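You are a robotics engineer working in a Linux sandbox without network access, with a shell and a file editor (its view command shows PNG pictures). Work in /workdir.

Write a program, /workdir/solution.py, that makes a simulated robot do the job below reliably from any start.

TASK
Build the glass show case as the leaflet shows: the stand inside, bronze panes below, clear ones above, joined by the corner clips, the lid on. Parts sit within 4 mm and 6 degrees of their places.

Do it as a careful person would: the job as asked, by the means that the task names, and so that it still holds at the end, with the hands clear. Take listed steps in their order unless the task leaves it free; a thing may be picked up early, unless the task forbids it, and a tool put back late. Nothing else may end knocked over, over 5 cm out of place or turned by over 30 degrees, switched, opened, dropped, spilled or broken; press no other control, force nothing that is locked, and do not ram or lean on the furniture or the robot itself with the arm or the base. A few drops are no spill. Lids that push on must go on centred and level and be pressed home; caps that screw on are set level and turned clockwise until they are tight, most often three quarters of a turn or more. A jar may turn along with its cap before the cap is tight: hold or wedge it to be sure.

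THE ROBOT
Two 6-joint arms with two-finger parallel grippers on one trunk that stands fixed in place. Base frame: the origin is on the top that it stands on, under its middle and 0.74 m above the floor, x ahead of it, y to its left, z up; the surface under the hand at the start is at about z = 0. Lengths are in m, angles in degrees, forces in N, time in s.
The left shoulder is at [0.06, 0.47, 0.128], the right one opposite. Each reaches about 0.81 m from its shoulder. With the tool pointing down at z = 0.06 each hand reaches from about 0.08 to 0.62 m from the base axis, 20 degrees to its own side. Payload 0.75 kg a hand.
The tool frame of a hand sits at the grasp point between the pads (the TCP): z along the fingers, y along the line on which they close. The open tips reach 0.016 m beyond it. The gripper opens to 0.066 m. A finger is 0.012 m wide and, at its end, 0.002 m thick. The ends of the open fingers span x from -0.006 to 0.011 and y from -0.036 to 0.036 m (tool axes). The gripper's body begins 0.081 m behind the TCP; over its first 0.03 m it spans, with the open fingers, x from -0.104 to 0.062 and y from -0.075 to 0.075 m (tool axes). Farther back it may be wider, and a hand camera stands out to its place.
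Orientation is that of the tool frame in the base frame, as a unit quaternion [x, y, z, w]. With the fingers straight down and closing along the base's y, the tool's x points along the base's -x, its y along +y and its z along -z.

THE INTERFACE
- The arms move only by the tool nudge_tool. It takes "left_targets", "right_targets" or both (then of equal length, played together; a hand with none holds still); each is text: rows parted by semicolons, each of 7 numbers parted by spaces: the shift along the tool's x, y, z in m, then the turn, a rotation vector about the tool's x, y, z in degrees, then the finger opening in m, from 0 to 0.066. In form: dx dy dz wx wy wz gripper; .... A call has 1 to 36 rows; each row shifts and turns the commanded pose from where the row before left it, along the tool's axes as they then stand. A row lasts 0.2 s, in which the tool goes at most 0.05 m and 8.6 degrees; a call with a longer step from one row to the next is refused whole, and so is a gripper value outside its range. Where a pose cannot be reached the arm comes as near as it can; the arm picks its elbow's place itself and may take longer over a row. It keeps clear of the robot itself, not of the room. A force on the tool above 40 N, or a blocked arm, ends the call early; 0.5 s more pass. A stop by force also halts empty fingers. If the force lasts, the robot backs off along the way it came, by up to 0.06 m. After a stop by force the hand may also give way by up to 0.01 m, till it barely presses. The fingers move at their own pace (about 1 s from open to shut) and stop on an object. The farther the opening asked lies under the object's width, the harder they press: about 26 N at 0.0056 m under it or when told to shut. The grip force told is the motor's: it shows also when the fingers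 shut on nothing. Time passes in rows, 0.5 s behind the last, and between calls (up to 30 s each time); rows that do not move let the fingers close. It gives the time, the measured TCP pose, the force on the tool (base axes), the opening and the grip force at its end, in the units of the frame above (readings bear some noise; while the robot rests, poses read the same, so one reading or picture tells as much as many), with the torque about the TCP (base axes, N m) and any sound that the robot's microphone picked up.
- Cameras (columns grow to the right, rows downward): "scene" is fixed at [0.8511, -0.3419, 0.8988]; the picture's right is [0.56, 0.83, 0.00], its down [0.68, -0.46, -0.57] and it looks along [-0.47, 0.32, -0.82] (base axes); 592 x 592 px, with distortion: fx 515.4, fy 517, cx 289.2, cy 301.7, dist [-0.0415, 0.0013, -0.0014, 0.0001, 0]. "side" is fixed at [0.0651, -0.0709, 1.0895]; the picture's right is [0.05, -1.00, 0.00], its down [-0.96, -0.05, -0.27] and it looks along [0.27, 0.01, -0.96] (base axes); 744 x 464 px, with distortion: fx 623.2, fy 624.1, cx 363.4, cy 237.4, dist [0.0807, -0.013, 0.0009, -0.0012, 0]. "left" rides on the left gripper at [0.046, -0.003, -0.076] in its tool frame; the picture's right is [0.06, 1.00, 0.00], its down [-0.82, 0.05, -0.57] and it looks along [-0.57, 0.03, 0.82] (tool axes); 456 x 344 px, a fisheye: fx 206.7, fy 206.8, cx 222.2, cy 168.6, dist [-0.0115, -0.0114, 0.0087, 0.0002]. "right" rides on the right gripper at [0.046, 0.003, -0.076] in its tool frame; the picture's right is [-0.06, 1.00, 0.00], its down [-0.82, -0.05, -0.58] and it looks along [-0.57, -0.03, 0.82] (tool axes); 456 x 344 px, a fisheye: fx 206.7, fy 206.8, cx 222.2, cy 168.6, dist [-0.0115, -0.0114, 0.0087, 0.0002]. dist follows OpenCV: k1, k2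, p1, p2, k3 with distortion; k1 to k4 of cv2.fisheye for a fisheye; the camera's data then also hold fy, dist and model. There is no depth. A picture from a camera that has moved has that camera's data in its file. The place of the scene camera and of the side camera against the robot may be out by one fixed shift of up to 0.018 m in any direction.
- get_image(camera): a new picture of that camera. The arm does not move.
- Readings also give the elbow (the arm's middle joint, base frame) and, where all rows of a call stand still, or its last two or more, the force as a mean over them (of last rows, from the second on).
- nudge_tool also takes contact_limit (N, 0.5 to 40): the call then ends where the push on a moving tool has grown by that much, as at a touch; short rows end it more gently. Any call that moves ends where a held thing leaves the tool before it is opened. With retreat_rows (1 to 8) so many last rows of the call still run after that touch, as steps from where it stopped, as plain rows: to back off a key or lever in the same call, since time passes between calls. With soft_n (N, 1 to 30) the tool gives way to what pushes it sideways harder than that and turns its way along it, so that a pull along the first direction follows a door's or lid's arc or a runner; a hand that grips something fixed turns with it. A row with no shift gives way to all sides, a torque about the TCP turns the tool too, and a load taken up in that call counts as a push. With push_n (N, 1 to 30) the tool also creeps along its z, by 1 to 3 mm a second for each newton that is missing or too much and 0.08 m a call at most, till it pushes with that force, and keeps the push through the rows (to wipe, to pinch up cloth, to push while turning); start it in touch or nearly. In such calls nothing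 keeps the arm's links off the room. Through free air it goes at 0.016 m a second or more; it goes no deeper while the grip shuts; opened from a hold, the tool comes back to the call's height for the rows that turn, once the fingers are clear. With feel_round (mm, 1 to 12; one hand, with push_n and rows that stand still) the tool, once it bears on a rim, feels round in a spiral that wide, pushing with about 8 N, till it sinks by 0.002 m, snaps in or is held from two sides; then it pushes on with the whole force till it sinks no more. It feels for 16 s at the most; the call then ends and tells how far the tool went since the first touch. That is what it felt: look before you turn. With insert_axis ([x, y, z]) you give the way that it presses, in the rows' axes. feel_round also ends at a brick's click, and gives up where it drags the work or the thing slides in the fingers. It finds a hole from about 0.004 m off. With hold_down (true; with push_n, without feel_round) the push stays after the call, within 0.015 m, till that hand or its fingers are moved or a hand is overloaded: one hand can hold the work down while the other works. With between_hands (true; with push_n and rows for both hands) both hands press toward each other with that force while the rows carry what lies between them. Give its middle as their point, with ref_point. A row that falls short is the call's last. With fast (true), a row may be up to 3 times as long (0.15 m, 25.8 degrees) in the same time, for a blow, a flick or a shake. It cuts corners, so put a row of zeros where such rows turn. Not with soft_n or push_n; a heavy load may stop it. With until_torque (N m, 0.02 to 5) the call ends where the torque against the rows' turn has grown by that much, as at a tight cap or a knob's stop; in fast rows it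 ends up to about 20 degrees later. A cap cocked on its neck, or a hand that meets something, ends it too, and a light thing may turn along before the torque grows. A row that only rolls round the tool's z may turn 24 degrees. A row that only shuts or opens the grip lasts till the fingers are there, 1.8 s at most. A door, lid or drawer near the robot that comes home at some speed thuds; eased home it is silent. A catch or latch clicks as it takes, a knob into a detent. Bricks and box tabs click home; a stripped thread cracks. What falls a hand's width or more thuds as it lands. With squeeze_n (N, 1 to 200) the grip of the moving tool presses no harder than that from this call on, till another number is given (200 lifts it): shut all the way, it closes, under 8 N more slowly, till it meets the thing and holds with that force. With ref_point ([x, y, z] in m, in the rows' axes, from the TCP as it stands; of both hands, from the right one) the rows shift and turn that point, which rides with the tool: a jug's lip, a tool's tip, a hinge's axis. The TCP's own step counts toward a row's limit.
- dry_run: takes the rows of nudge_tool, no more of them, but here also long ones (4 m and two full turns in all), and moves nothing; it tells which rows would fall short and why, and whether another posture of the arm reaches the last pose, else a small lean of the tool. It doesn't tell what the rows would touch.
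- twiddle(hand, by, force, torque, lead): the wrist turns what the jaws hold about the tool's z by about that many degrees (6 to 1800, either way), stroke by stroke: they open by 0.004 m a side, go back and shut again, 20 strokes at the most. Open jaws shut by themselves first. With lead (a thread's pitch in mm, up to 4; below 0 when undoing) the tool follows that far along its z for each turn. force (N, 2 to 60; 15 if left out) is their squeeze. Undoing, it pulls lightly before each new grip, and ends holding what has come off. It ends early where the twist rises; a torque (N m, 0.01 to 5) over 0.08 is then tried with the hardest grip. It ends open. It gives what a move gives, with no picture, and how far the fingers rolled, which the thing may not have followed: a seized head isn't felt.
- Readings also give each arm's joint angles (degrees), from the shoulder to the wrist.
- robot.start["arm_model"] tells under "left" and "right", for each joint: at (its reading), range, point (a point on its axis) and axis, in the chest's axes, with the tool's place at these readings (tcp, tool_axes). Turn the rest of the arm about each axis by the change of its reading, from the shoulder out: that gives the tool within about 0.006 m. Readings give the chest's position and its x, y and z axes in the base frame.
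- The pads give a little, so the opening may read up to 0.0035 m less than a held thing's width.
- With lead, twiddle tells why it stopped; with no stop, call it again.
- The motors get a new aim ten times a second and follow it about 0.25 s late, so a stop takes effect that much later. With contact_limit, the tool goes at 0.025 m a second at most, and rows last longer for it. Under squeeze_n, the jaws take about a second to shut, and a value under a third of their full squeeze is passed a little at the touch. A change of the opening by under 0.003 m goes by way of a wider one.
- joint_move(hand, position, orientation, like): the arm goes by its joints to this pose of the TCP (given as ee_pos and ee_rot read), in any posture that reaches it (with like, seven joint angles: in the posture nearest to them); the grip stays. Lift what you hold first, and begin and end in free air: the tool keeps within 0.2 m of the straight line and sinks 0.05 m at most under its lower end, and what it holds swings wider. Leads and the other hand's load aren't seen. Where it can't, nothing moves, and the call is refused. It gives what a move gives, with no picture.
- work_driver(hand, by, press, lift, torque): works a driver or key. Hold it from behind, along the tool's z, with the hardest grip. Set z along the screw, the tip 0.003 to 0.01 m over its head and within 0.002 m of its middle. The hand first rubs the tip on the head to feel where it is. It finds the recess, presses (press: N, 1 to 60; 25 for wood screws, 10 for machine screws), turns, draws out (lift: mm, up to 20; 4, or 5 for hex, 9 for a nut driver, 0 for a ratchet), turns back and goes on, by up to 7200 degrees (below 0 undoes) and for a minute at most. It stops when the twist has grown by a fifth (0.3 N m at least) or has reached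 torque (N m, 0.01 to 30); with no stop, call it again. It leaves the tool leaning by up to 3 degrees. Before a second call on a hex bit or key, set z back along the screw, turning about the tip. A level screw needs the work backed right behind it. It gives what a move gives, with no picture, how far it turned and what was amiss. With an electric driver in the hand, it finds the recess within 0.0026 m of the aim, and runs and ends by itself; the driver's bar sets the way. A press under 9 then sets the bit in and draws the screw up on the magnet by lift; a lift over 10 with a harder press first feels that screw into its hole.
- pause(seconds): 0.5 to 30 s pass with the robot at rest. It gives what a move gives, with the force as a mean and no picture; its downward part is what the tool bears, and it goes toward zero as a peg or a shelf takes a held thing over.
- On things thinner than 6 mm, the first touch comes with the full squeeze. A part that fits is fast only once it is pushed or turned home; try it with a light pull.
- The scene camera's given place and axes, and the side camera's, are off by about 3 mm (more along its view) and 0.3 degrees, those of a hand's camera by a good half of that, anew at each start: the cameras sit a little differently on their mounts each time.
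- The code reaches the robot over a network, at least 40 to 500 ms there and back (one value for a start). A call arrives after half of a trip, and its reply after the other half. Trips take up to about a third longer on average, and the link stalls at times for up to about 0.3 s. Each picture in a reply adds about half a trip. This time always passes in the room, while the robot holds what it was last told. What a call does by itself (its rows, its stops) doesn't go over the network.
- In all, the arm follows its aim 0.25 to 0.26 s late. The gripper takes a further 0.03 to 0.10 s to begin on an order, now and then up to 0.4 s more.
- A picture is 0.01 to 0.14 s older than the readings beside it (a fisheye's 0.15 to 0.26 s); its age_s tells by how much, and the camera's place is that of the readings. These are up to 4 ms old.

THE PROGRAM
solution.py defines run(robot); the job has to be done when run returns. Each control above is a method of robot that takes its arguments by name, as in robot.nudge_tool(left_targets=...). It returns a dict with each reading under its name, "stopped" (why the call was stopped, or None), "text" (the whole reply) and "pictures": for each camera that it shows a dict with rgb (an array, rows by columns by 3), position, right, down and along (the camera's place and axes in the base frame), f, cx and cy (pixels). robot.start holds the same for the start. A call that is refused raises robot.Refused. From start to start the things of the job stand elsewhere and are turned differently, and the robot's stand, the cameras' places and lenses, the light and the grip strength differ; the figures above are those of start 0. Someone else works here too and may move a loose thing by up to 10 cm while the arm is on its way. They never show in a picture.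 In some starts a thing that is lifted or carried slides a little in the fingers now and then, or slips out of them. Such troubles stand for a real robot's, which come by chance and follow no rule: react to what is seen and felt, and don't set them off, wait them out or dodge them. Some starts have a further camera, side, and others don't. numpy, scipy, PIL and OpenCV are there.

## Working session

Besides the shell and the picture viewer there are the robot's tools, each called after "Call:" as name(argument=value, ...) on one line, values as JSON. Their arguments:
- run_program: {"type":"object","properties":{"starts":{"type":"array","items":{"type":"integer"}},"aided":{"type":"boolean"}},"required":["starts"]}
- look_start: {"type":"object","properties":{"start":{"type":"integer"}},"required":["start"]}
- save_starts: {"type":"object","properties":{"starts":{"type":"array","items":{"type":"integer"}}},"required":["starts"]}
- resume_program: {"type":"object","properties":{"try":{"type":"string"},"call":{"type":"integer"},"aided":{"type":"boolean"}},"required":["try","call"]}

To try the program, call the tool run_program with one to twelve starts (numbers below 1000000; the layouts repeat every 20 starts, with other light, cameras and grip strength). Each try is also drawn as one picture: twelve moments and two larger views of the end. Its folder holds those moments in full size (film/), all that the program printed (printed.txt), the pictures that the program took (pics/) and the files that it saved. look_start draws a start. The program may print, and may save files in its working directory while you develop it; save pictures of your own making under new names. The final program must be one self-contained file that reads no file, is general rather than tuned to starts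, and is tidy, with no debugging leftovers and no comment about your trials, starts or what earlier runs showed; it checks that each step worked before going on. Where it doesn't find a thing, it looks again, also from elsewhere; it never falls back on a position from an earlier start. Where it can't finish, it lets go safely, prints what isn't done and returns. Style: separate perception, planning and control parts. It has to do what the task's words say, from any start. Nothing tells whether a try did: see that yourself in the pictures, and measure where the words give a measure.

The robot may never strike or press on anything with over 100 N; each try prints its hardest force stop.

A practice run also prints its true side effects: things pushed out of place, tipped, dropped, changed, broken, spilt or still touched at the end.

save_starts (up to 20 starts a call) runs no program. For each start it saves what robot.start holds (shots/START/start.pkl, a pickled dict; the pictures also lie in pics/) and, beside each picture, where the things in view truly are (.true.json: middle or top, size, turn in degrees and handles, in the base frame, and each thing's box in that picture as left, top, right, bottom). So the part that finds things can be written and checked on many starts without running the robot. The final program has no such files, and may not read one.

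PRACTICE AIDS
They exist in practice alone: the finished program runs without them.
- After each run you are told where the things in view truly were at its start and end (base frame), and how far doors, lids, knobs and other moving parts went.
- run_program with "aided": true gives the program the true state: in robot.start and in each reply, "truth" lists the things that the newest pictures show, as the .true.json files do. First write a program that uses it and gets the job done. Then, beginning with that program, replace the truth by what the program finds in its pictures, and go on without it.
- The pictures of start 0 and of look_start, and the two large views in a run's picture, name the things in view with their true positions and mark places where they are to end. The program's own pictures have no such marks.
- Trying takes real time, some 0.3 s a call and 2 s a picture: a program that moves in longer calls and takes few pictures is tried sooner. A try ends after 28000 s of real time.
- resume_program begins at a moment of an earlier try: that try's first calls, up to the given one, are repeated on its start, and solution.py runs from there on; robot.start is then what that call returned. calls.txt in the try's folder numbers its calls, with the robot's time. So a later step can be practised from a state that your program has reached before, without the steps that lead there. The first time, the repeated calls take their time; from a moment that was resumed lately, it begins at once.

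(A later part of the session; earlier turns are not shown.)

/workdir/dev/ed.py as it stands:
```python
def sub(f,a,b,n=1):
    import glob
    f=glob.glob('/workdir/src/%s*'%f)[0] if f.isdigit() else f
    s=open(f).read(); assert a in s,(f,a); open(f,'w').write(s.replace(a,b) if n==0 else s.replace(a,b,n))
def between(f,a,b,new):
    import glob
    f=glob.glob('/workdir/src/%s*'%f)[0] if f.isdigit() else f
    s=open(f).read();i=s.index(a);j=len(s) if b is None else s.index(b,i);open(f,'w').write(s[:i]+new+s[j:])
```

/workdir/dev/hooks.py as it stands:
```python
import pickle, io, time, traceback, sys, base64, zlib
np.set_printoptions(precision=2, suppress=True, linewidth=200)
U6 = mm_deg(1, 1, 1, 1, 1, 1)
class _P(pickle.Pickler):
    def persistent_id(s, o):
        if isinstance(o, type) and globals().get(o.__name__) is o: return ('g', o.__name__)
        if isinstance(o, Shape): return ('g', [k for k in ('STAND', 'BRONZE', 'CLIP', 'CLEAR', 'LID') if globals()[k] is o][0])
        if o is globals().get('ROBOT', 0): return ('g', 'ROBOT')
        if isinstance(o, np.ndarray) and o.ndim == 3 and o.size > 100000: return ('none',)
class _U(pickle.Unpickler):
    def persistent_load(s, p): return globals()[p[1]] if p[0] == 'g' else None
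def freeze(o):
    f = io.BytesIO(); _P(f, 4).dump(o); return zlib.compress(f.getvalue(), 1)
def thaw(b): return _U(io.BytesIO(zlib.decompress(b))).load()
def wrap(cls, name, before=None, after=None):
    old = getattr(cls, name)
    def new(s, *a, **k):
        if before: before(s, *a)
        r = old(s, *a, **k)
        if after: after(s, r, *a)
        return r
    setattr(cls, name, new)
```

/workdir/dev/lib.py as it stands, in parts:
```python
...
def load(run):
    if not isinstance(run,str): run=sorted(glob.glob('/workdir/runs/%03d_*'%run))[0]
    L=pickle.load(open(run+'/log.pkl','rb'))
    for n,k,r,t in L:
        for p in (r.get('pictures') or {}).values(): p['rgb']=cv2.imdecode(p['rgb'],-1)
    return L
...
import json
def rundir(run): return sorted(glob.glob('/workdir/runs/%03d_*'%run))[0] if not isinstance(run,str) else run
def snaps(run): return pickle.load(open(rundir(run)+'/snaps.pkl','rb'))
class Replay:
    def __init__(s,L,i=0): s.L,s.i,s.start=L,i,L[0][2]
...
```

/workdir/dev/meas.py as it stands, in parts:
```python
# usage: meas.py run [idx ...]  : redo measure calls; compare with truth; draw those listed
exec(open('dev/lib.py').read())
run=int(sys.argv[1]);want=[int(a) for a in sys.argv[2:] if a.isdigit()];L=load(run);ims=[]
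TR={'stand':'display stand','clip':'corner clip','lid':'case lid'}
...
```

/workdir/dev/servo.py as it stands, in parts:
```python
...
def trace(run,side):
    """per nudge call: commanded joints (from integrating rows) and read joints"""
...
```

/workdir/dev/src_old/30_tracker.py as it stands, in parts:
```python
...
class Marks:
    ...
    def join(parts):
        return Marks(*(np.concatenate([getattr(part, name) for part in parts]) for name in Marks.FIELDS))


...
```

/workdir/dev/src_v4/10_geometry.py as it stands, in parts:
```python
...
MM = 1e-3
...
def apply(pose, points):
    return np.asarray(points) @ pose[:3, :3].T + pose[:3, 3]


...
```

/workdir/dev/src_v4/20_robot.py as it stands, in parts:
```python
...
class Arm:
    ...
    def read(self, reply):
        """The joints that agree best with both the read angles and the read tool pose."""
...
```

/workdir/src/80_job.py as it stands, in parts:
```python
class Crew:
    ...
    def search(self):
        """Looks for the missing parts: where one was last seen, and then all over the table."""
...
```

View /workdir/v/a.png

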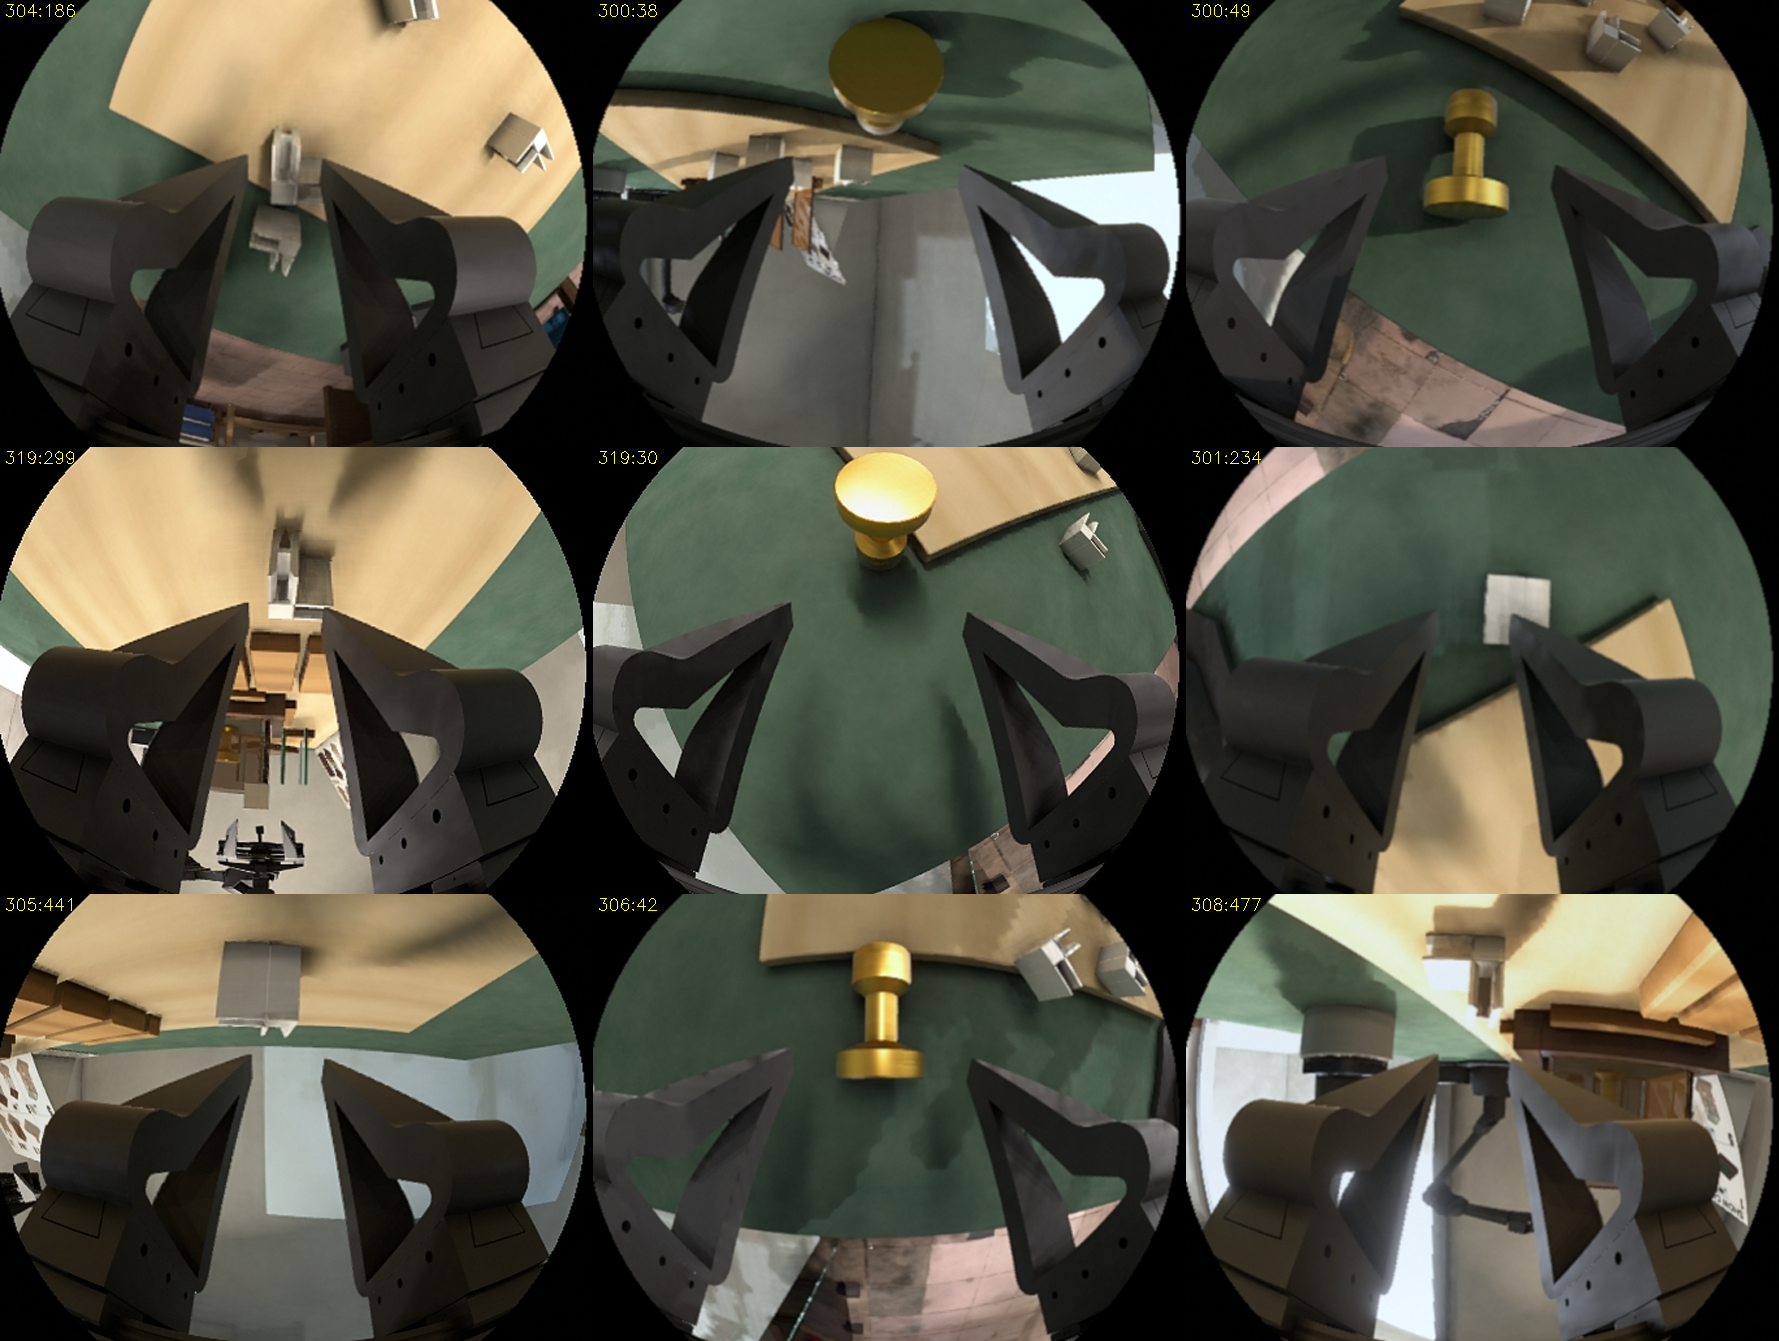

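```bash
cd /workdir; f() { grep -v "judged" runs/018_start$1/trace.txt | awk -v a=$2 -v b=$3 '$1>=a && $1<=b' | cut -c1-165; }; grep -n "TROUBLE\|FAILED" runs/018_start{301,302,305,306,308,309,312}/trace.txt | grep -v "not where\|reach that far" | cut -d: -f1,3- | sed 's/runs.018_start//;s/.trace.txt//' | cut -c1-110 | tr '\n' ';'; echo; for d in runs/018_*; do echo $d entered $(grep -c ENTERED $d/trace.txt) failed $(grep -c FAILED $d/trace.txt); done
```

```text
301:178 TROUBLE the left arm: stopped in row 5 (left hand): the force on the tool passed its limit at 40 N (th;301:250 TROUBLE the fingers missed the clip;301:291   FAILED;301:298   FAILED;301:375   FAILED;301:410   FAILED;301:479   FAILED;302:37   FAILED;302:44   FAILED;302:77 TROUBLE there is no free way for the left arm;302:123   FAILED;302:186   FAILED;302:455   FAILED;305:187   FAILED;305:193   FAILED;305:205   FAILED;305:212   FAILED;305:221   FAILED;305:227   FAILED;305:228 TROUBLE the clip would not go in;305:255   FAILED;305:263   FAILED;305:274   FAILED;305:282   FAILED;305:290   FAILED;305:307   FAILED;305:308 TROUBLE the clip would not go in;305:362 TROUBLE there is no free way for the left arm;305:379   FAILED;305:385   FAILED;305:485   FAILED;306:133   FAILED;306:142   FAILED;306:235   FAILED;306:240   FAILED;306:248   FAILED;306:254   FAILED;306:261   FAILED;306:267   FAILED;306:268 TROUBLE the clip would not go in;306:299   FAILED;306:311   FAILED;306:563   FAILED;306:569   FAILED;308:66   FAILED;308:103   FAILED;308:110   FAILED;308:164 TROUBLE the right arm: stopped in row 1 (left hand): the held thing left the tool; the commanded pose ;308:209   FAILED;308:217   FAILED;308:240   FAILED;308:331   FAILED;308:341   FAILED;308:377 TROUBLE there is no free way for the left arm;308:428 TROUBLE the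 left arm: stopped in row 6 (left hand): the held thing left the tool; the commanded pose i;308:443 TROUBLE the fingers missed the clip;309:145   FAILED;309:208   FAILED;309:213   FAILED;309:222   FAILED;309:227   FAILED;309:235   FAILED;309:241   FAILED;309:242 TROUBLE the clip would not go in;309:396   FAILED;309:437   FAILED;312:37   FAILED;312:45   FAILED;312:72 TROUBLE there is no free way for the left arm;312:369   FAILED;
runs/018_start300 entered 14 failed 0
runs/018_start301 entered 14 failed 5
runs/018_start302 entered 14 failed 5
runs/018_start303 entered 14 failed 4
runs/018_start304 entered 7 failed 0
runs/018_start305 entered 8 failed 15
runs/018_start306 entered 14 failed 12
runs/018_start308 entered 7 failed 8
runs/018_start309 entered 14 failed 9
runs/018_start310 entered 14 failed 7
runs/018_start312 entered 14 failed 3
runs/018_start319 entered 14 failed 6
```

```bash
cd /workdir; f() { grep -v "judged" runs/018_start$1/trace.txt | awk -v a=$2 -v b=$3 '$1>=a && $1<=b' | cut -c1-150; }; f 305 170 228 | grep -v "meas \|moved"
```

```text
175    hold -1.1 0.2 2.6 1.7 0.5 -0.6
175 DELIVER left to -61.0 61.0 138.0 final cost 0.2 lean 0
175 insert
178   watcher at -53.0 -156.7 26.4
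180    hold -0.3 0.8 0.5 0.3 0.1 -0.2
180   survey keys 1.8 -2.9 27.1 | 1.9 -2.8 26.6 rot -0.4 -1.3 -0.4 seat 0.2 1.7 -0.1 0.0 0.0 0.1 w 10.5
184    lined 0.3 -0.8 0.0 | 0.3 -0.9 -0.1 rot -0.6 -0.3 -0.1
186    hold -0.1 0.6 0.6 0.5 -0.6 -0.6
186   survey keys -1.4 -1.1 19.6 | -1.4 -1.2 19.5 rot -0.7 0.3 0.2 seat 0.1 2.5 -0.2 -0.0 0.0 0.2 w 10.5
186    lined 0.1 -0.3 -0.1 | 0.2 -0.3 -0.1 rot -0.8 -1.0 -0.2
187    stroked, above aim by 7.0 at -53.3 55.8 135.9
187   FAILED
190    hold -0.0 0.7 0.9 -0.1 -1.1 -0.1
190   survey keys -2.2 -2.8 19.4 | -2.0 -2.6 19.1 rot -0.7 -0.1 -0.6 seat 0.0 2.2 -0.2 -0.0 0.0 0.2 w 10.5
192    lined 0.1 0.5 0.0 | 0.1 0.5 -0.1 rot -0.5 -0.1 0.0
193    stroked, above aim by 6.9 at -55.4 57.1 135.7
193   FAILED
196   watcher at 14.0 -136.1 98.4
198    hold 0.5 1.0 0.8 0.1 -0.8 -0.4
198   survey keys -3.7 0.6 23.9 | -3.7 0.6 24.0 rot 0.4 0.1 0.0 seat -0.3 2.7 -0.1 -0.0 0.0 0.6 w 10.5
201    lined 0.6 -0.0 0.0 | 0.6 -0.0 -0.1 rot -0.7 -0.3 -0.2
203    hold 0.3 0.9 0.7 0.3 -1.1 -0.5
203   survey keys -1.4 -1.3 23.7 | -1.5 -1.4 23.7 rot -0.1 -0.0 0.2 seat -0.3 1.9 -0.3 -0.0 0.0 0.6 w 10.5
204    lined -0.2 -0.3 0.1 | -0.2 -0.4 -0.1 rot -0.9 -0.3 -0.1
205    stroked, above aim by 7.1 at -53.4 55.2 135.8
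205   FAILED
208    hold 0.5 0.9 0.6 0.5 -1.4 -0.3
208   survey keys -1.6 -0.6 21.9 | -1.5 -0.5 21.9 rot -0.3 0.3 -0.2 seat -0.5 1.8 -0.3 -0.0 0.0 0.5 w 10.5
211    lined 0.6 -0.2 0.1 | 0.6 -0.2 -0.1 rot -1.3 -0.5 -0.0
212    stroked, above aim by 6.9 at -54.6 55.2 135.7
212   FAILED
215   watcher at 143.4 -153.3 41.9
217    hold 0.5 0.5 0.5 -0.2 -1.2 0.3
217   survey keys -3.9 -3.1 23.8 | -3.7 -2.8 23.7 rot 0.6 -0.9 -0.9 seat 0.2 2.2 -0.3 0.0 -0.0 0.7 w 10.5
220    lined 0.3 -0.5 0.0 | 0.3 -0.4 0.0 rot 0.2 0.1 0.1
221    stroked, above aim by 7.1 at -54.1 56.3 135.8
221   FAILED
224    hold 0.4 0.6 0.4 0.3 -1.4 -0.2
224   survey keys -1.1 -0.3 20.5 | -1.2 -0.4 20.7 rot -0.1 0.9 0.5 seat 0.2 1.6 -0.3 0.0 -0.0 0.6 w 10.5
226    lined 0.0 0.5 0.1 | 0.1 0.4 -0.2 rot -1.5 -0.6 -0.2
227    stroked, above aim by 7.1 at -53.1 54.6 135.8
227   FAILED
228 TROUBLE the clip would not go in
228 recover
228 DELIVER left to -210.4 207.3 15.5 regrip cost 0.1 lean 1
```

```bash
cd /workdir; f() { grep -v "judged" runs/018_start$1/trace.txt | awk -v a=$2 -v b=$3 '$1>=a && $1<=b' | cut -c1-150; }; f 309 195 228 | grep -v "moved"; f 306 222 255 | grep -v "moved\|meas "
```

```text
197    meas clip sup 0.73 n 33 d -0.2 0.7 -0.0 -0.2 -0.5 -0.4
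197    hold -0.6 -0.3 -1.3 -0.5 -0.4 0.4
197 DELIVER left to -61.0 61.0 138.0 final cost 0.5 lean 0
197 insert
201   watcher at 10.5 -130.9 96.2
203    meas clip sup 0.48 n 94 d 0.1 0.6 2.2 -1.3 0.1 0.4
203    meas bronze pane sup 0.77 n 46 d -0.3 -0.2 -0.0 0.1 -0.0 0.2
203    meas bronze pane sup 0.44 n 72 d -0.4 0.0 -0.4 -1.0 -0.1 0.1
203    hold 0.4 0.3 -2.4 0.2 -1.7 -0.3
203   survey keys 0.7 -1.6 27.3 | 0.6 -1.6 27.1 rot -1.2 0.5 0.3 seat 0.0 1.3 -0.2 -0.0 0.0 0.5 w 10.4
204    lined 0.1 0.4 -0.0 | 0.1 0.4 -0.1 rot -1.0 -0.5 -0.2
206    meas clip sup 0.49 n 87 d -0.2 -0.5 0.4 0.2 0.1 -0.1
206    meas bronze pane sup 0.72 n 44 d -0.3 -0.0 -0.0 0.2 -0.0 0.2
206    meas bronze pane sup 0.52 n 77 d -0.6 0.2 0.0 -1.4 -0.1 0.2
206    hold 0.2 0.1 -2.1 0.2 -1.5 0.1
206   survey keys -0.4 -1.5 19.6 | -0.3 -1.3 19.7 rot -0.1 0.3 -0.4 seat -0.0 1.9 -0.0 0.0 0.0 0.7 w 10.4
207    lined 0.1 -0.6 0.1 | 0.1 -0.6 -0.1 rot -1.1 -0.2 0.1
208    stroked, above aim by 7.6 at -54.3 55.4 136.6
208   FAILED
211    meas clip sup 0.46 n 91 d -0.1 0.2 1.7 0.1 0.5 0.1
211    meas bronze pane sup 0.67 n 45 d -0.4 -0.1 -0.0 0.2 -0.0 0.1
211    meas bronze pane sup 0.45 n 77 d -0.6 0.3 0.1 -1.6 -0.1 -0.0
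211    hold 0.9 0.5 -3.1 0.5 -1.4 -0.1
211   survey keys -1.6 -0.4 22.7 | -1.6 -0.4 22.8 rot 0.0 0.5 0.1 seat 0.0 2.4 -0.0 0.0 -0.0 0.9 w 10.4
212    lined -0.1 -0.2 0.1 | -0.1 -0.2 -0.2 rot -1.5 -0.6 0.1
213    stroked, above aim by 8.2 at -54.7 57.3 137.2
213   FAILED
216   watcher at 5.4 -161.2 33.7
218    meas clip sup 0.44 n 84 d -0.0 -0.8 0.0 -0.1 -0.1 0.2
218    meas bronze pane sup 0.75 n 38 d -0.4 -0.1 0.0 0.1 -0.0 0.2
218    meas bronze pane sup 0.62 n 74 d -0.3 0.1 -0.2 -1.4 -0.0 -0.1
218    hold 0.4 0.4 -2.5 -0.0 -1.5 -0.2
218   survey keys -1.5 -0.8 23.5 | -1.5 -0.8 23.4 rot 0.1 -0.7 0.2 seat -0.0 2.0 -0.1 -0.0 0.0 0.7 w 10.4
221    lined -0.1 0.2 -0.0 | -0.0 0.2 -0.0 rot -0.1 -0.1 -0.1
222    stroked, above aim by 7.5 at -54.2 54.1 136.4
222   FAILED
225    meas clip sup 0.48 n 91 d 0.0 -0.7 -1.4 0.9 -0.5 0.5
225    meas bronze pane sup 0.75 n 37 d -0.5 -0.1 0.0 -0.0 -0.0 0.3
225    meas bronze pane sup 0.67 n 89 d -0.5 0.2 -0.1 -1.4 -0.0 -0.1
225    hold -0.2 0.3 -0.7 -0.4 -0.5 -0.5
225   survey keys -1.3 -2.2 20.3 | -1.3 -2.2 20.4 rot 0.9 -0.5 -0.1 seat -0.4 2.2 -0.0 -0.0 0.0 0.7 w 10.4
226    lined 0.1 -0.3 0.0 | 0.1 -0.4 0.0 rot 0.0 0.1 -0.0
227    stroked, above aim by 5.8 at -54.7 56.1 134.8
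227   FAILED
223    hold -2.1 0.5 -1.1 2.0 -0.5 0.7
223 DELIVER left to -61.0 61.0 138.0 final cost 0.2 lean 0
223 insert
228   watcher at 5.1 -163.9 32.5
230    hold -1.9 0.3 -1.2 1.2 0.5 -0.0
230   survey keys -0.3 0.4 16.7 | -0.4 0.3 16.8 rot 0.5 -0.2 0.4 seat -0.5 2.3 -0.1 -0.0 0.0 0.5 w 10.7
231    lined 0.1 0.4 0.1 | 0.1 0.3 -0.1 rot -0.9 -0.3 -0.1
233    hold -2.0 0.9 0.3 1.9 -0.1 0.1
233   survey keys -0.4 -1.3 18.9 | -0.3 -1.2 19.0 rot -0.5 0.9 -0.1 seat -0.9 2.4 -0.1 -0.0 0.0 0.5 w 10.7
234    lined -0.3 0.5 -0.0 | -0.3 0.5 -0.2 rot -1.5 -0.8 -0.1
235    stroked, above aim by 5.5 at -54.5 54.7 134.4
235   FAILED
238    hold -1.5 0.8 -1.9 1.6 -0.2 0.6
238   survey keys -3.3 -0.7 22.4 | -3.2 -0.6 22.4 rot -0.0 -0.0 -0.4 seat -0.7 2.5 -0.2 -0.0 0.0 0.5 w 10.7
239    lined 0.3 -0.1 -0.0 | 0.4 -0.1 -0.1 rot -0.8 -0.5 -0.2
240    stroked, above aim by 7.5 at -56.1 55.2 136.3
240   FAILED
242   watcher at 11.5 -129.6 154.1
244    hold -1.2 0.6 -1.3 2.2 -0.5 0.8
244   survey keys -2.3 -0.7 21.5 | -2.2 -0.6 21.5 rot -0.0 0.2 -0.2 seat -0.6 2.5 -0.0 -0.0 0.0 0.6 w 10.7
247    lined -0.4 0.3 0.0 | -0.4 0.2 -0.1 rot -0.5 -0.2 -0.1
248    stroked, above aim by 6.7 at -53.4 55.7 135.6
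248   FAILED
251    hold -1.1 1.2 -1.5 1.8 -0.3 0.5
251   survey keys -0.6 0.3 20.3 | -0.7 0.2 20.3 rot 0.3 -0.3 0.4 seat -0.6 2.2 -0.1 -0.0 0.0 0.5 w 10.7
253    lined 0.1 0.6 -0.0 | 0.1 0.6 -0.1 rot -0.4 -0.2 0.1
254    stroked, above aim by 6.7 at -54.7 55.1 135.7
254   FAILED
```

```bash
cd /workdir; python3 - <<'EOF'
exec(open('dev/ed.py').read())
sub('dev/lib.py',"    if not isinstance(run,str): run=sorted(glob.glob('/workdir/runs/%03d_*'%run))[0]\n","    run=rundir(run)\n")
sub('dev/lib.py',"def rundir(run): return sorted(glob.glob('/workdir/runs/%03d_*'%run))[0] if not isinstance(run,str) else run",
"""def rundir(run):
    if isinstance(run,str) and ':' in run: return '/workdir/runs/%03d_start%s'%(int(run.split(':')[0]),run.split(':')[1])
    return sorted(glob.glob('/workdir/runs/%03d_*'%run))[0] if not isinstance(run,str) else run""")
sub('dev/meas.py',"run=int(sys.argv[1])","run=sys.argv[1]")
EOF
python3 dev/meas.py 18:309 203 211 218 225;python3 dev/meas.py 18:305 186 203 217; python3 dev/meas.py 18:306 233 244; python3 dev/meas.py 18:309 206 218 z; python3 - <<'EOF'
exec(open('dev/lib.py').read())
L=load('18:309')
for t in L[205][2]['truth']+L[206][2]['truth']: print(t)
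EOF
```

```text
203 clip 0.48/94 err [ 0.9 -1.4  0.9] tilt 1.3/1 | bronze pane 0.77/46 err [ 0.3  0.7 -0.2] tilt 0.1/0 | bronze pane 0.44/72 err [ 0.5  1.  -0.6] tilt 1.0/0
211 clip 0.46/91 err [ 0.8 -1.   0.7] tilt 0.5/0 | bronze pane 0.67/45 err [ 0.3  0.6 -0.2] tilt 0.2/0 | bronze pane 0.45/77 err [ 0.3  1.8 -0.1] tilt 1.6/0
218 clip 0.44/84 err [ 0.2 -1.2  0.4] tilt 0.7/1 | bronze pane 0.75/38 err [ 0.2  0.6 -0.2] tilt 0.1/0 | bronze pane 0.62/74 err [ 0.6  1.4 -0.4] tilt 1.4/0
225 clip 0.48/91 err [ 0.3 -1.3 -1.7] tilt 1.0/0 | bronze pane 0.75/37 err [ 0.1  0.5 -0.2] tilt 0.0/0 | bronze pane 0.67/89 err [ 0.5  1.6 -0.3] tilt 1.4/0
186 clip 0.59/87 err [ 0.1 -1.1  0.4] tilt 0.8/0 | bronze pane 0.68/60 err [-0.  -0.2 -0.3] tilt 0.1/0 | bronze pane 0.68/71 err [ 1.   1.7 -0.4] tilt 1.7/0
203 clip 0.45/90 err [ 0.5 -2.5 -0.6] tilt 0.2/1 | bronze pane 0.58/45 err [-0.  -1.2 -0.2] tilt 0.0/0 | bronze pane 0.66/79 err [-0.5  1.4 -0.7] tilt 1.4/0
217 clip 0.59/85 err [ 0.1 -1.7  0.4] tilt 1.1/2 | bronze pane 0.64/46 err [ 0.3 -0.8 -0.7] tilt 0.5/0 | bronze pane 0.58/62 err [-0.8  1.6 -0.3] tilt 1.5/0
233 clip 0.41/111 err [-0.9 -1.4 -2.2] tilt 1.0/1 | bronze pane 0.72/37 err [-0.5  0.7 -0.2] tilt 0.4/0 | bronze pane 0.56/92 err [-0.4  1.6 -0.5] tilt 1.6/0
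244 clip 0.50/95 err [-0.1 -1.2 -0.5] tilt 0.2/2 | bronze pane 0.61/32 err [-0.2  0.8 -0.2] tilt 0.2/0 | bronze pane 0.34/54 err [-0.4  1.8 -0.2] tilt 1.6/0
206 clip 0.49/87 err [ 0.7 -0.8  0.6] tilt 0.3/0 | bronze pane 0.72/44 err [ 0.2  0.6 -0.2] tilt 0.2/0 | bronze pane 0.52/77 err [ 0.3  1.5 -0.2] tilt 1.4/0
218 clip 0.44/84 err [ 0.2 -1.2  0.4] tilt 0.7/1 | bronze pane 0.75/38 err [ 0.2  0.6 -0.2] tilt 0.1/0 | bronze pane 0.62/74 err [ 0.6  1.4 -0.4] tilt 1.4/0
{'name': 'display stand', 'centre': [0.255, -0.051, 0.061], 'size': [0.044, 0.044, 0.068], 'yaw': 131.0, 'tilt': 0, 'foot_top_z': [0.027, 0.095]}
{'name': 'case lid', 'centre': [0.298, -0.485, 0.034], 'size': [0.152, 0.152, 0.043], 'yaw': 1.0, 'tilt': 10, 'foot_top_z': [-0.001, 0.069]}
{'name': 'bronze pane', 'centre': [0.255, -0.111, 0.082], 'size': [0.109, 0.005, 0.109], 'yaw': -180.0, 'tilt': 0, 'foot_top_z': [0.027, 0.136]}
{'name': 'clear pane', 'centre': [0.26, -0.225, 0.07], 'size': [0.109, 0.005, 0.109], 'yaw': -90.0, 'tilt': 0, 'foot_top_z': [0.015, 0.124]}
{'name': 'corner clip', 'centre': [0.242, 0.396, 0.016], 'size': [0.029, 0.029, 0.031], 'yaw': 174.0, 'tilt': 0, 'foot_top_z': [0.0, 0.031]}
{'name': 'bronze pane', 'centre': [0.316, -0.051, 0.082], 'size': [0.109, 0.005, 0.109], 'yaw': -90.0, 'tilt': 0, 'foot_top_z': [0.027, 0.136]}
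{'name': 'clear pane', 'centre': [0.302, -0.225, 0.07], 'size': [0.109, 0.005, 0.109], 'yaw': -90.0, 'tilt': 0, 'foot_top_z': [0.015, 0.124]}
{'name': 'corner clip', 'centre': [0.196, 0.269, 0.031], 'size': [0.029, 0.029, 0.031], 'yaw': 113.0, 'tilt': 0, 'foot_top_z': [0.015, 0.046]}
{'name': 'bronze pane', 'centre': [0.254, 0.011, 0.082], 'size': [0.109, 0.005, 0.109], 'yaw': -180.0, 'tilt': 0, 'foot_top_z': [0.027, 0.136]}
{'name': 'clear pane', 'centre': [0.344, -0.225, 0.07], 'size': [0.109, 0.005, 0.109], 'yaw': -90.0, 'tilt': 0, 'foot_top_z': [0.015, 0.124]}
{'name': 'corner clip', 'centre': [0.201, 0.005, 0.157], 'size': [0.029, 0.029, 0.031], 'yaw': 90.0, 'tilt': 0, 'foot_top_z': [0.142, 0.173]}
{'name': 'bronze pane', 'centre': [0.194, -0.051, 0.082], 'size': [0.109, 0.005, 0.109], 'yaw': -90.0, 'tilt': 0, 'foot_top_z': [0.027, 0.136]}
{'name': 'clear pane', 'centre': [0.386, -0.225, 0.07], 'size': [0.109, 0.005, 0.109], 'yaw': -90.0, 'tilt': 0, 'foot_top_z': [0.015, 0.124]}
{'name': 'corner clip', 'centre': [0.307, 0.002, 0.138], 'size': [0.029, 0.029, 0.031], 'yaw': 0.0, 'tilt': 0, 'foot_top_z': [0.122, 0.153]}
{'name': 'case plinth', 'centre': [0.255, -0.05, 0.029], 'size': [0.164, 0.164, 0.028], 'yaw': -90.0, 'tilt': 0, 'foot_top_z': [0.015, 0.043]}
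{'name': 'show case job board', 'centre': [0.285, -0.05, 0.016], 'size': [0.84, 0.33, 0.031], 'yaw': -90.0, 'tilt': 0, 'foot_top_z': [0.0, 0.031]}
{'name': 'display stand', 'centre': [0.255, -0.051, 0.061], 'size': [0.044, 0.044, 0.068], 'yaw': 131.0, 'tilt': 0, 'foot_top_z': [0.027, 0.095]}
{'name': 'case lid', 'centre': [0.298, -0.485, 0.034], 'size': [0.152, 0.152, 0.043], 'yaw': 1.0, 'tilt': 10, 'foot_top_z': [-0.001, 0.069]}
{'name': 'bronze pane', 'centre': [0.255, -0.111, 0.082], 'size': [0.109, 0.005, 0.109], 'yaw': -180.0, 'tilt': 0, 'foot_top_z': [0.027, 0.136]}
{'name': 'clear pane', 'centre': [0.26, -0.225, 0.07], 'size': [0.109, 0.005, 0.109], 'yaw': -90.0, 'tilt': 0, 'foot_top_z': [0.015, 0.124]}
{'name': 'corner clip', 'centre': [0.242, 0.396, 0.016], 'size': [0.029, 0.029, 0.031], 'yaw': 174.0, 'tilt': 0, 'foot_top_z': [0.0, 0.031]}
{'name': 'bronze pane', 'centre': [0.316, -0.051, 0.082], 'size': [0.109, 0.005, 0.109], 'yaw': -90.0, 'tilt': 0, 'foot_top_z': [0.027, 0.136]}
{'name': 'clear pane', 'centre': [0.302, -0.225, 0.07], 'size': [0.109, 0.005, 0.109], 'yaw': -90.0, 'tilt': 0, 'foot_top_z': [0.015, 0.124]}
{'name': 'corner clip', 'centre': [0.196, 0.269, 0.031], 'size': [0.029, 0.029, 0.031], 'yaw': 113.0, 'tilt': 0, 'foot_top_z': [0.015, 0.046]}
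{'name': 'bronze pane', 'centre': [0.254, 0.011, 0.082], 'size': [0.109, 0.005, 0.109], 'yaw': -180.0, 'tilt': 0, 'foot_top_z': [0.027, 0.136]}
{'name': 'clear pane', 'centre': [0.344, -0.225, 0.07], 'size': [0.109, 0.005, 0.109], 'yaw': -90.0, 'tilt': 0, 'foot_top_z': [0.015, 0.124]}
{'name': 'corner clip', 'centre': [0.201, 0.005, 0.157], 'size': [0.029, 0.029, 0.031], 'yaw': 90.0, 'tilt': 0, 'foot_top_z': [0.142, 0.173]}
{'name': 'bronze pane', 'centre': [0.194, -0.051, 0.082], 'size': [0.109, 0.005, 0.109], 'yaw': -90.0, 'tilt': 0, 'foot_top_z': [0.027, 0.136]}
{'name': 'clear pane', 'centre': [0.386, -0.225, 0.07], 'size': [0.109, 0.005, 0.109], 'yaw': -90.0, 'tilt': 0, 'foot_top_z': [0.015, 0.124]}
{'name': 'corner clip', 'centre': [0.307, 0.002, 0.138], 'size': [0.029, 0.029, 0.031], 'yaw': 0.0, 'tilt': 0, 'foot_top_z': [0.122, 0.153]}
{'name': 'case plinth', 'centre': [0.255, -0.05, 0.029], 'size': [0.164, 0.164, 0.028], 'yaw': -90.0, 'tilt': 0, 'foot_top_z': [0.015, 0.043]}
{'name': 'show case job board', 'centre': [0.285, -0.05, 0.016], 'size': [0.84, 0.33, 0.031], 'yaw': -90.0, 'tilt': 0, 'foot_top_z': [0.0, 0.031]}
```

View /workdir/v/a.png

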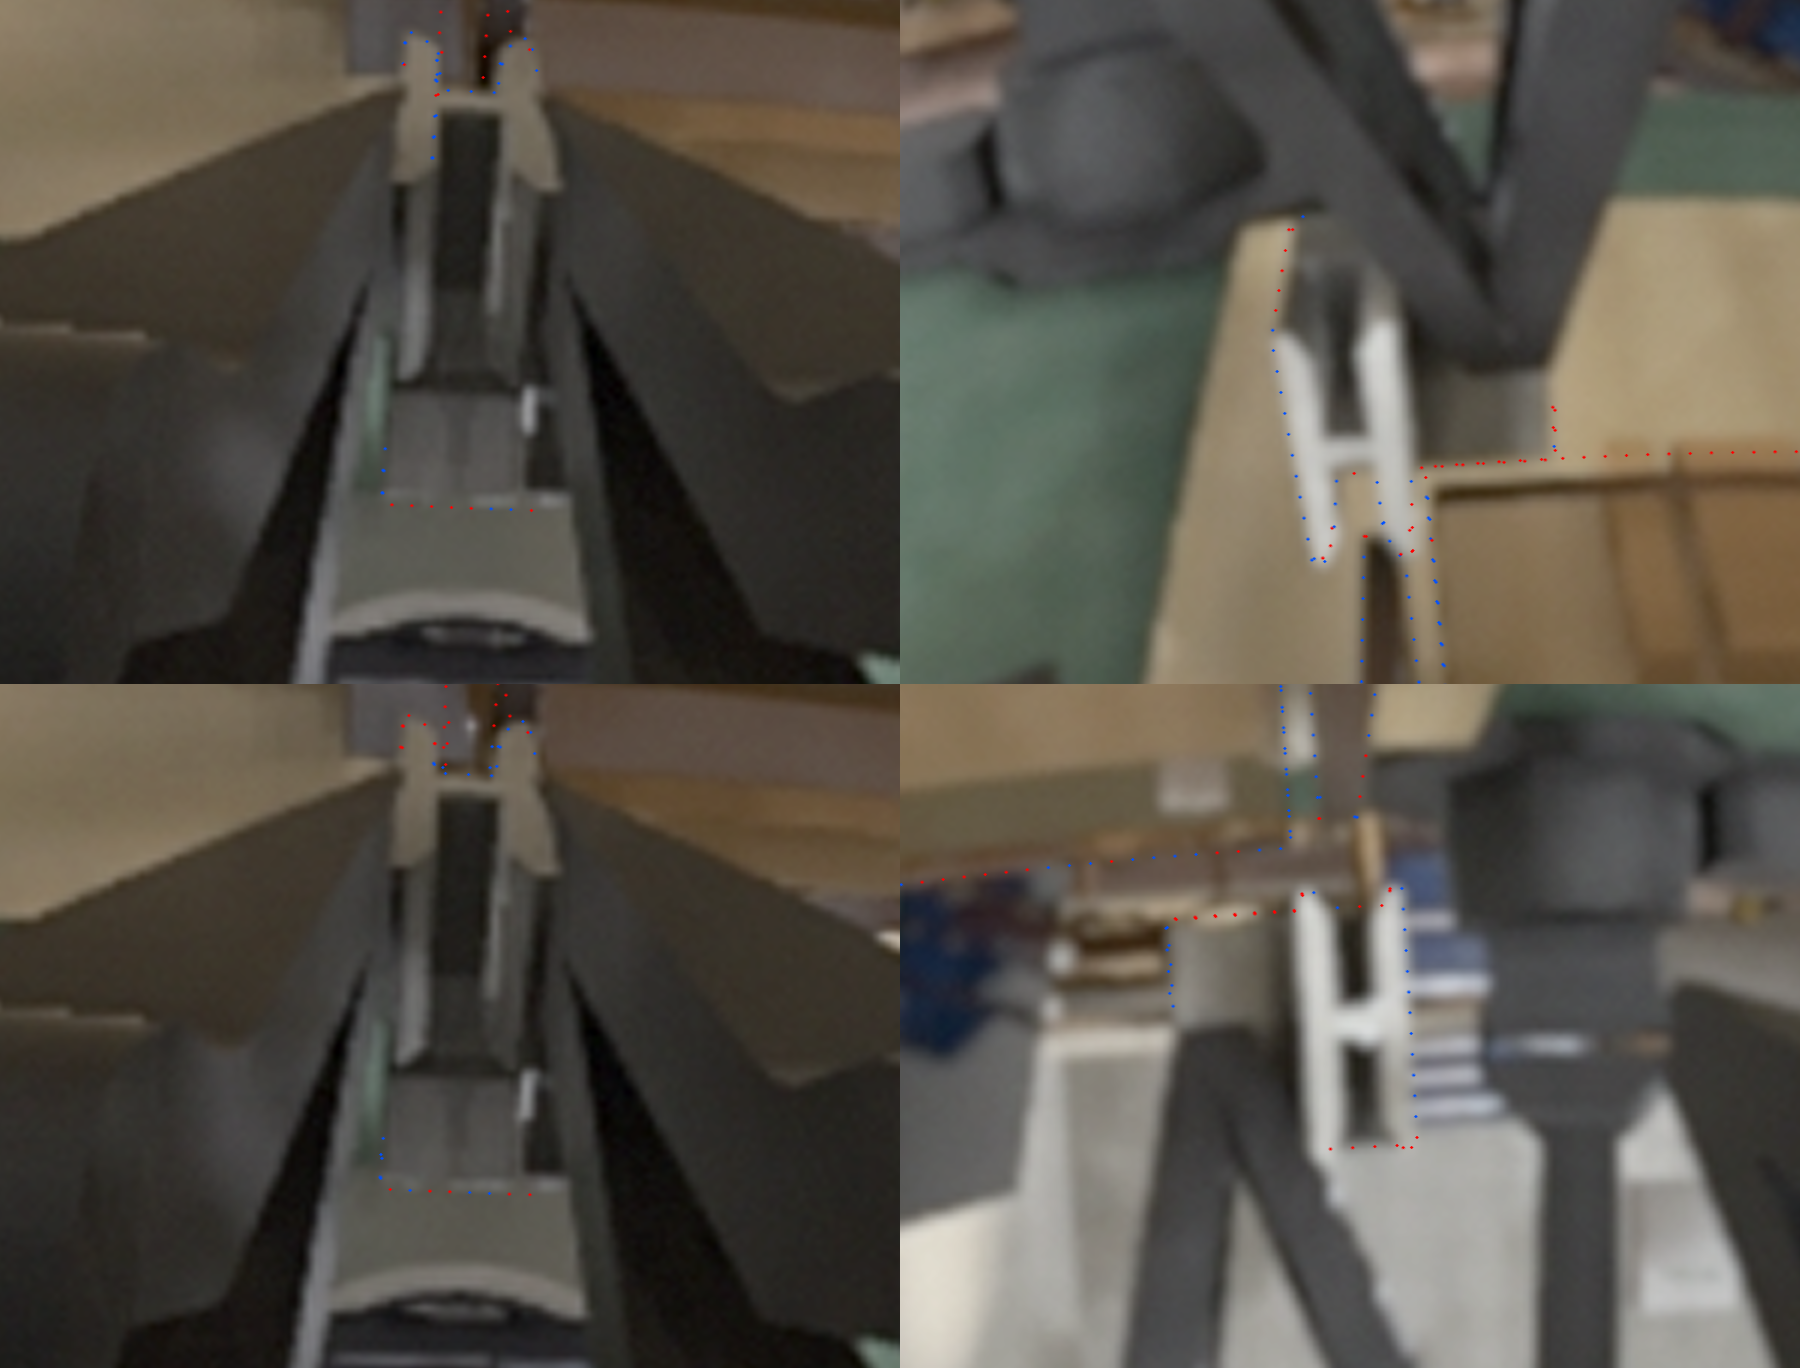

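```bash
cd /workdir; cat > dev/bench.py <<'EOF'
# collects all two-view measure calls with truth -> list of cases
exec(open('dev/lib.py').read())
TR={'stand':'display stand','clip':'corner clip','lid':'case lid'}
CEN={'stand':(0,0,.034),'clip':(.009,.009,0),'lid':(0,0,.0215)}
def cases(run,kinds=None,step=1):
    global ROBOT
    L=load(run);pl=np.array([t for l in L for t in (l[2].get('truth') or []) if t['name']=='case plinth'][0]['centre'])*(1,1,0)
    for tag,i,b in [s for s in snaps(run) if s[0]=='measure'][::step]:
        ROBOT=Replay(L,i);S,views,guesses,*rest=thaw(b)
        if len(views)!=2 or any(v.hand is None for v in views) or views[0].hand is views[1].hand: continue
        first=next(iter(guesses))
        if kinds and first.shape.name not in kinds: continue
        T=[t for v in views for t in (L[v.index][2].get('truth') or [])]
        def true(p,pose):
            c=apply(pose,CEN.get(p.shape.name,(0,0,.0545)));ts=[t for t in T if t['name']==TR.get(p.shape.name,p.shape.name)]
            if not ts: return None
            t=min(ts,key=lambda t:np.linalg.norm(np.array(t['centre'])-pl-c));return np.array(t['centre'])-pl,c,t
        yield i,L,S,views,guesses,rest,true
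if __name__=='__main__':
    import collections
    st=collections.defaultdict(list)
    for run in sorted(glob.glob('runs/018_*')):
        for i,L,S,views,guesses,rest,true in cases(run):
            held=next(iter(guesses))
            if held.holder is None: continue
            for p in list(guesses)[1:]:
                r=true(p,p.place)
                if r: st[held.shape.name,p.shape.name].append(np.r_[p.place[:3,:3].T@(r[0]-r[1])/MM,r[2]['tilt']%90 if r[2]['tilt']%90<45 else 90-r[2]['tilt']%90])
    for k,v in st.items():
        v=np.array(v);print(k,len(v),'rms',np.sqrt((v**2).mean(0)),'mean',v.mean(0),'p95',np.percentile(abs(v),95,0),'max',abs(v).max(0))
EOF
time python3 dev/bench.py
```

```text
('clip', 'bronze pane') 376 rms [0.59 0.38 0.2  0.22] mean [-0.01  0.05  0.2   0.05] p95 [1.  1.  0.2 0. ] max [1.  1.  0.8 1. ]
('clear pane', 'clip') 306 rms [1.17 1.07 0.49 0.42] mean [-0.84 -0.71 -0.23  0.13] p95 [2. 2. 1. 1.] max [4. 4. 1. 3.]
('lid', 'clear pane') 132 rms [0.8  0.81 0.5  0.43] mean [-0.18 -0.02 -0.48  0.17] p95 [1.  1.  0.5 1. ] max [2.  3.  0.5 2. ]
real	0m24.669s
user	0m21.554s
sys	0m1.361s
```

```bash
cd /workdir; python3 - <<'EOF'
import glob,re,collections
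c=collections.defaultdict(list)
for d in sorted(glob.glob('runs/018_*')):
    shape=None;seq=''
    for l in open(d+'/trace.txt'):
        m=re.search(r'FETCH (\w+)',l)
        if m: shape=m.group(1)
        if 'DELIVER' in l: dl=l.split();tag='%s@%s %s(%d,%d)L%s'%(d[-3:],dl[0],dl[2][0],float(dl[4]),float(dl[5]),dl[-1]);seq=''
        if 'FAILED' in l: seq+='F'
        if 'ENTERED' in l or 'would not go' in l: c[shape].append((seq,tag))
for s,v in c.items():
    print(s,len(v),'first time',sum(not q for q,_ in v));print('   ','; '.join(t+' '+q for q,t in v if q))
EOF
f() { grep -v "judged" runs/018_start$1/trace.txt | awk -v a=$2 -v b=$3 '$1>=a && $1<=b' | cut -c1-150; }; f 301 165 182;  f 302 30 78 | grep -v "meas \|hold"
```

```text
stand 12 first time 9
    302@28 l(0,0)L0 FF; 310@28 l(0,0)L15 F; 312@29 l(0,0)L0 FF
bronze 48 first time 37
    302@106 l(0,-61)L30 F; 302@171 l(61,0)L15 F; 303@54 r(0,-61)L30 F; 306@122 l(0,61)L0 FF; 308@55 r(0,-61)L30 F; 308@90 l(0,61)L0 FF; 308@184 l(-61,0)L15 FFF; 309@129 l(-61,0)L15 F; 310@87 l(0,61)L0 F; 310@149 l(-61,0)L15 F; 319@111 l(0,61)L0 FF
clip 47 first time 36
    301@278 l(61,-61)L30 FF; 305@175 l(-61,61)L0 FFFFFF; 305@242 l(-61,61)L0 FFFFFF; 305@369 l(-61,-61)L30 FF; 306@223 l(-61,61)L0 FFFFFF; 306@282 l(-61,-61)L15 FF; 308@313 l(-61,-61)L30 FF; 309@197 l(-61,61)L0 FFFFFF; 310@199 l(-61,61)L0 FF; 319@247 l(-61,61)L0 FF; 319@348 l(-61,-61)L30 FF
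clear 36 first time 29
    301@356 r(0,-61)L0 F; 301@394 r(61,0)L15 F; 303@317 r(61,0)L15 FF; 309@381 r(61,0)L15 F; 309@420 r(-61,0)L0 F; 310@369 r(0,-61)L0 F; 312@339 r(-61,0)L15 F
lid 9 first time 4
    301@472 r(0,0)L15 F; 302@441 r(0,0)L30 F; 303@395 r(0,0)L15 F; 306@550 r(0,0)L30 FF; 310@492 r(0,0)L15 F
165    stroked, above aim by -0.5 at -54.3 54.7 128.4
166    moved l 3 off -0.1 0.6 1.8 -0.1 0.0 -0.0 contact
168    meas clip sup 0.57 n 89 d -0.0 0.0 0.7 0.1 0.3 -0.1
168    meas bronze pane sup 0.73 n 40 d -0.2 -0.1 -0.0 -0.3 -0.0 0.2
168    meas bronze pane sup 0.55 n 59 d -0.3 0.1 -0.1 -0.7 -0.0 0.2
168    hold 0.5 0.5 -0.5 0.4 0.2 0.1
168   survey keys -0.3 -0.2 -0.6 | -0.2 -0.0 -0.6 rot 0.1 0.0 -0.5 seat -0.6 1.0 -0.1 -0.0 0.0 0.2 w 10.6
168   ENTERED
168 true_up
168 let_go
170    moved l 5 off 0.1 0.1 -0.7 -0.3 -0.2 -0.0 
172    meas clip sup 0.68 n 123 d 1.9 -0.0 -0.1 0.5 0.1 0.3
172 CHECKED clip -0.7 -0.6 -0.8 0.1 -0.5 0.0
172 FETCH clip left from 81.2 469.0 15.5 rest 0 lean 15 t 1031
174    moved l 39 off -1.6 0.8 0.1 0.1 0.0 0.1 
175    meas clip sup 0.45 n 59 d 0.1 -0.1 -0.1 0.0 -0.1 -1.0
176    moved l 6 off 6.3 -1.3 14.6 -0.7 -2.5 -0.2 
178 TROUBLE the left arm: stopped in row 5 (left hand): the force on the tool passed its limit at 40 N (the readings are from after the stop); the com
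178 recover
179    moved l 6 off 1.0 0.0 -0.4 -0.0 0.1 -0.1 contact
179 FETCH clip left from -14.5 301.7 31.2 rest 0 lean 15 t 1058
180    moved l 20 off -0.5 1.2 -0.3 0.1 0.1 -0.0 
181    meas clip sup 0.74 n 41 d -1.0 0.5 0.0 0.1 -0.0 1.0
182    moved l 6 off -2.2 1.3 -4.2 0.5 0.5 -0.2 
30    moved l 4 off -0.5 1.3 -5.3 0.6 0.3 -0.1 
32    moved r 56 off 0.2 -0.1 0.0 -0.3 -0.3 0.0 
32   watcher at -85.7 -89.0 175.5
34   survey keys -1.3 -0.6 21.1 | -1.3 -0.6 21.8 | -1.3 -0.6 23.0 | -1.3 -0.6 22.2 rot -1.0 4.5 0.1 seat 0.0 0.0 0.0 0.0 0.0 0.0 w 42.4
35    lined -0.3 -0.6 -0.2 | -0.2 -0.6 0.2 rot 1.1 0.7 -0.4
36    stroked, above aim by -0.7 at -0.9 -0.4 40.9
37    moved l 21 off -0.3 0.5 4.9 -0.4 -0.5 -0.2 contact
37   FAILED
38    moved l 7 off 0.3 -0.5 -0.3 0.2 -0.0 -0.1 
40   survey keys -2.1 0.3 23.8 | -2.0 0.4 23.3 | -2.1 0.5 24.5 | -2.1 0.4 25.0 rot -4.2 1.6 -0.2 seat 0.0 0.0 0.0 0.0 0.0 0.0 w 42.4
42    lined -0.5 0.3 0.5 | -0.5 0.2 -0.5 rot -2.8 -1.5 0.1
43    stroked, above aim by -1.4 at -1.2 -1.4 40.2
44    moved l 22 off -0.0 1.2 4.5 -0.3 -0.1 -0.2 contact
44   FAILED
45    moved l 7 off -0.6 0.8 0.3 -0.1 0.0 -0.1 
46    moved r 30 off 0.5 0.1 -0.1 -0.1 -0.3 0.2 
46   watcher at -140.8 -137.8 56.7
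48   survey keys -0.3 -5.3 29.5 | -0.1 -5.3 27.7 | -0.2 -5.2 26.9 | -0.3 -5.3 28.7 rot -2.5 -6.3 -0.4 seat 0.0 0.0 0.0 0.0 0.0 0.0 w 42.4
49    moved l 2 off 1.5 -0.6 -0.6 -0.3 0.0 0.0 
51    lined -0.0 0.6 0.0 | -0.0 0.6 -0.1 rot -0.4 -0.2 -0.0
53   survey keys 2.3 -2.5 25.1 | 2.4 -2.5 23.9 | 2.5 -2.5 22.6 | 2.4 -2.5 23.8 rot 0.2 -6.1 -0.0 seat 0.0 0.0 0.0 0.0 0.0 0.0 w 42.4
54    moved l 1 off 1.0 -0.5 1.6 -0.2 -0.0 -0.0 
56    lined 0.0 -0.5 0.1 | 0.0 -0.5 -0.1 rot -0.7 -0.4 0.0
58   survey keys 0.9 0.1 27.4 | 1.0 0.1 26.7 | 1.1 0.1 25.2 | 1.0 0.1 25.9 rot 2.0 -5.3 -0.1 seat 0.0 0.0 0.0 0.0 0.0 0.0 w 42.4
61    lined 0.2 0.3 0.1 | 0.3 0.3 -0.2 rot -0.8 -0.3 -0.2
62    stroked, above aim by -1.2 at 0.0 -1.2 40.4
63    moved l 21 off -1.6 -2.3 -0.3 -0.3 0.2 -0.4 contact
64    moved l 4 off -1.3 -0.7 1.7 -0.3 0.2 -0.4 contact
66   survey keys -0.3 -1.0 -0.7 | -0.2 -0.9 -0.7 | -0.3 -0.8 -0.7 | -0.3 -0.9 -0.8 rot 0.2 -0.0 -0.4 seat 0.0 0.0 0.0 0.0 0.0 0.0 w 42.4
66   ENTERED
66 true_up
66 let_go
68    moved l 5 off 2.3 0.0 3.3 -0.7 -0.4 0.3 
70 CHECKED stand -0.5 -0.8 -1.0 -1.3 1.0 -0.4
70 FETCH bronze pane left from 5.0 175.0 15.0 rest - lean 30 t 528
71    moved l 9 off -0.3 -1.3 -3.4 0.0 0.3 -0.2 
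73    moved l 6 off 1.0 -0.1 -0.4 -0.3 -0.1 -0.0 
75    moved l 5 off 1.9 0.0 -0.9 -0.0 -0.2 -0.2 
76 DELIVER left to -0.0 -61.0 27.3 final cost 0.7 lean 30
76 insert
77    moved r 34 off 1.4 2.2 1.8 -0.2 -0.1 0.3 
77 TROUBLE there is no free way for the left arm
77 recover
77 DELIVER left to -61.0 0.0 27.3 final cost 0.2 lean 31
77 insert
78    moved l 10 off 1.9 0.8 0.1 0.0 -0.2 -0.0 
```

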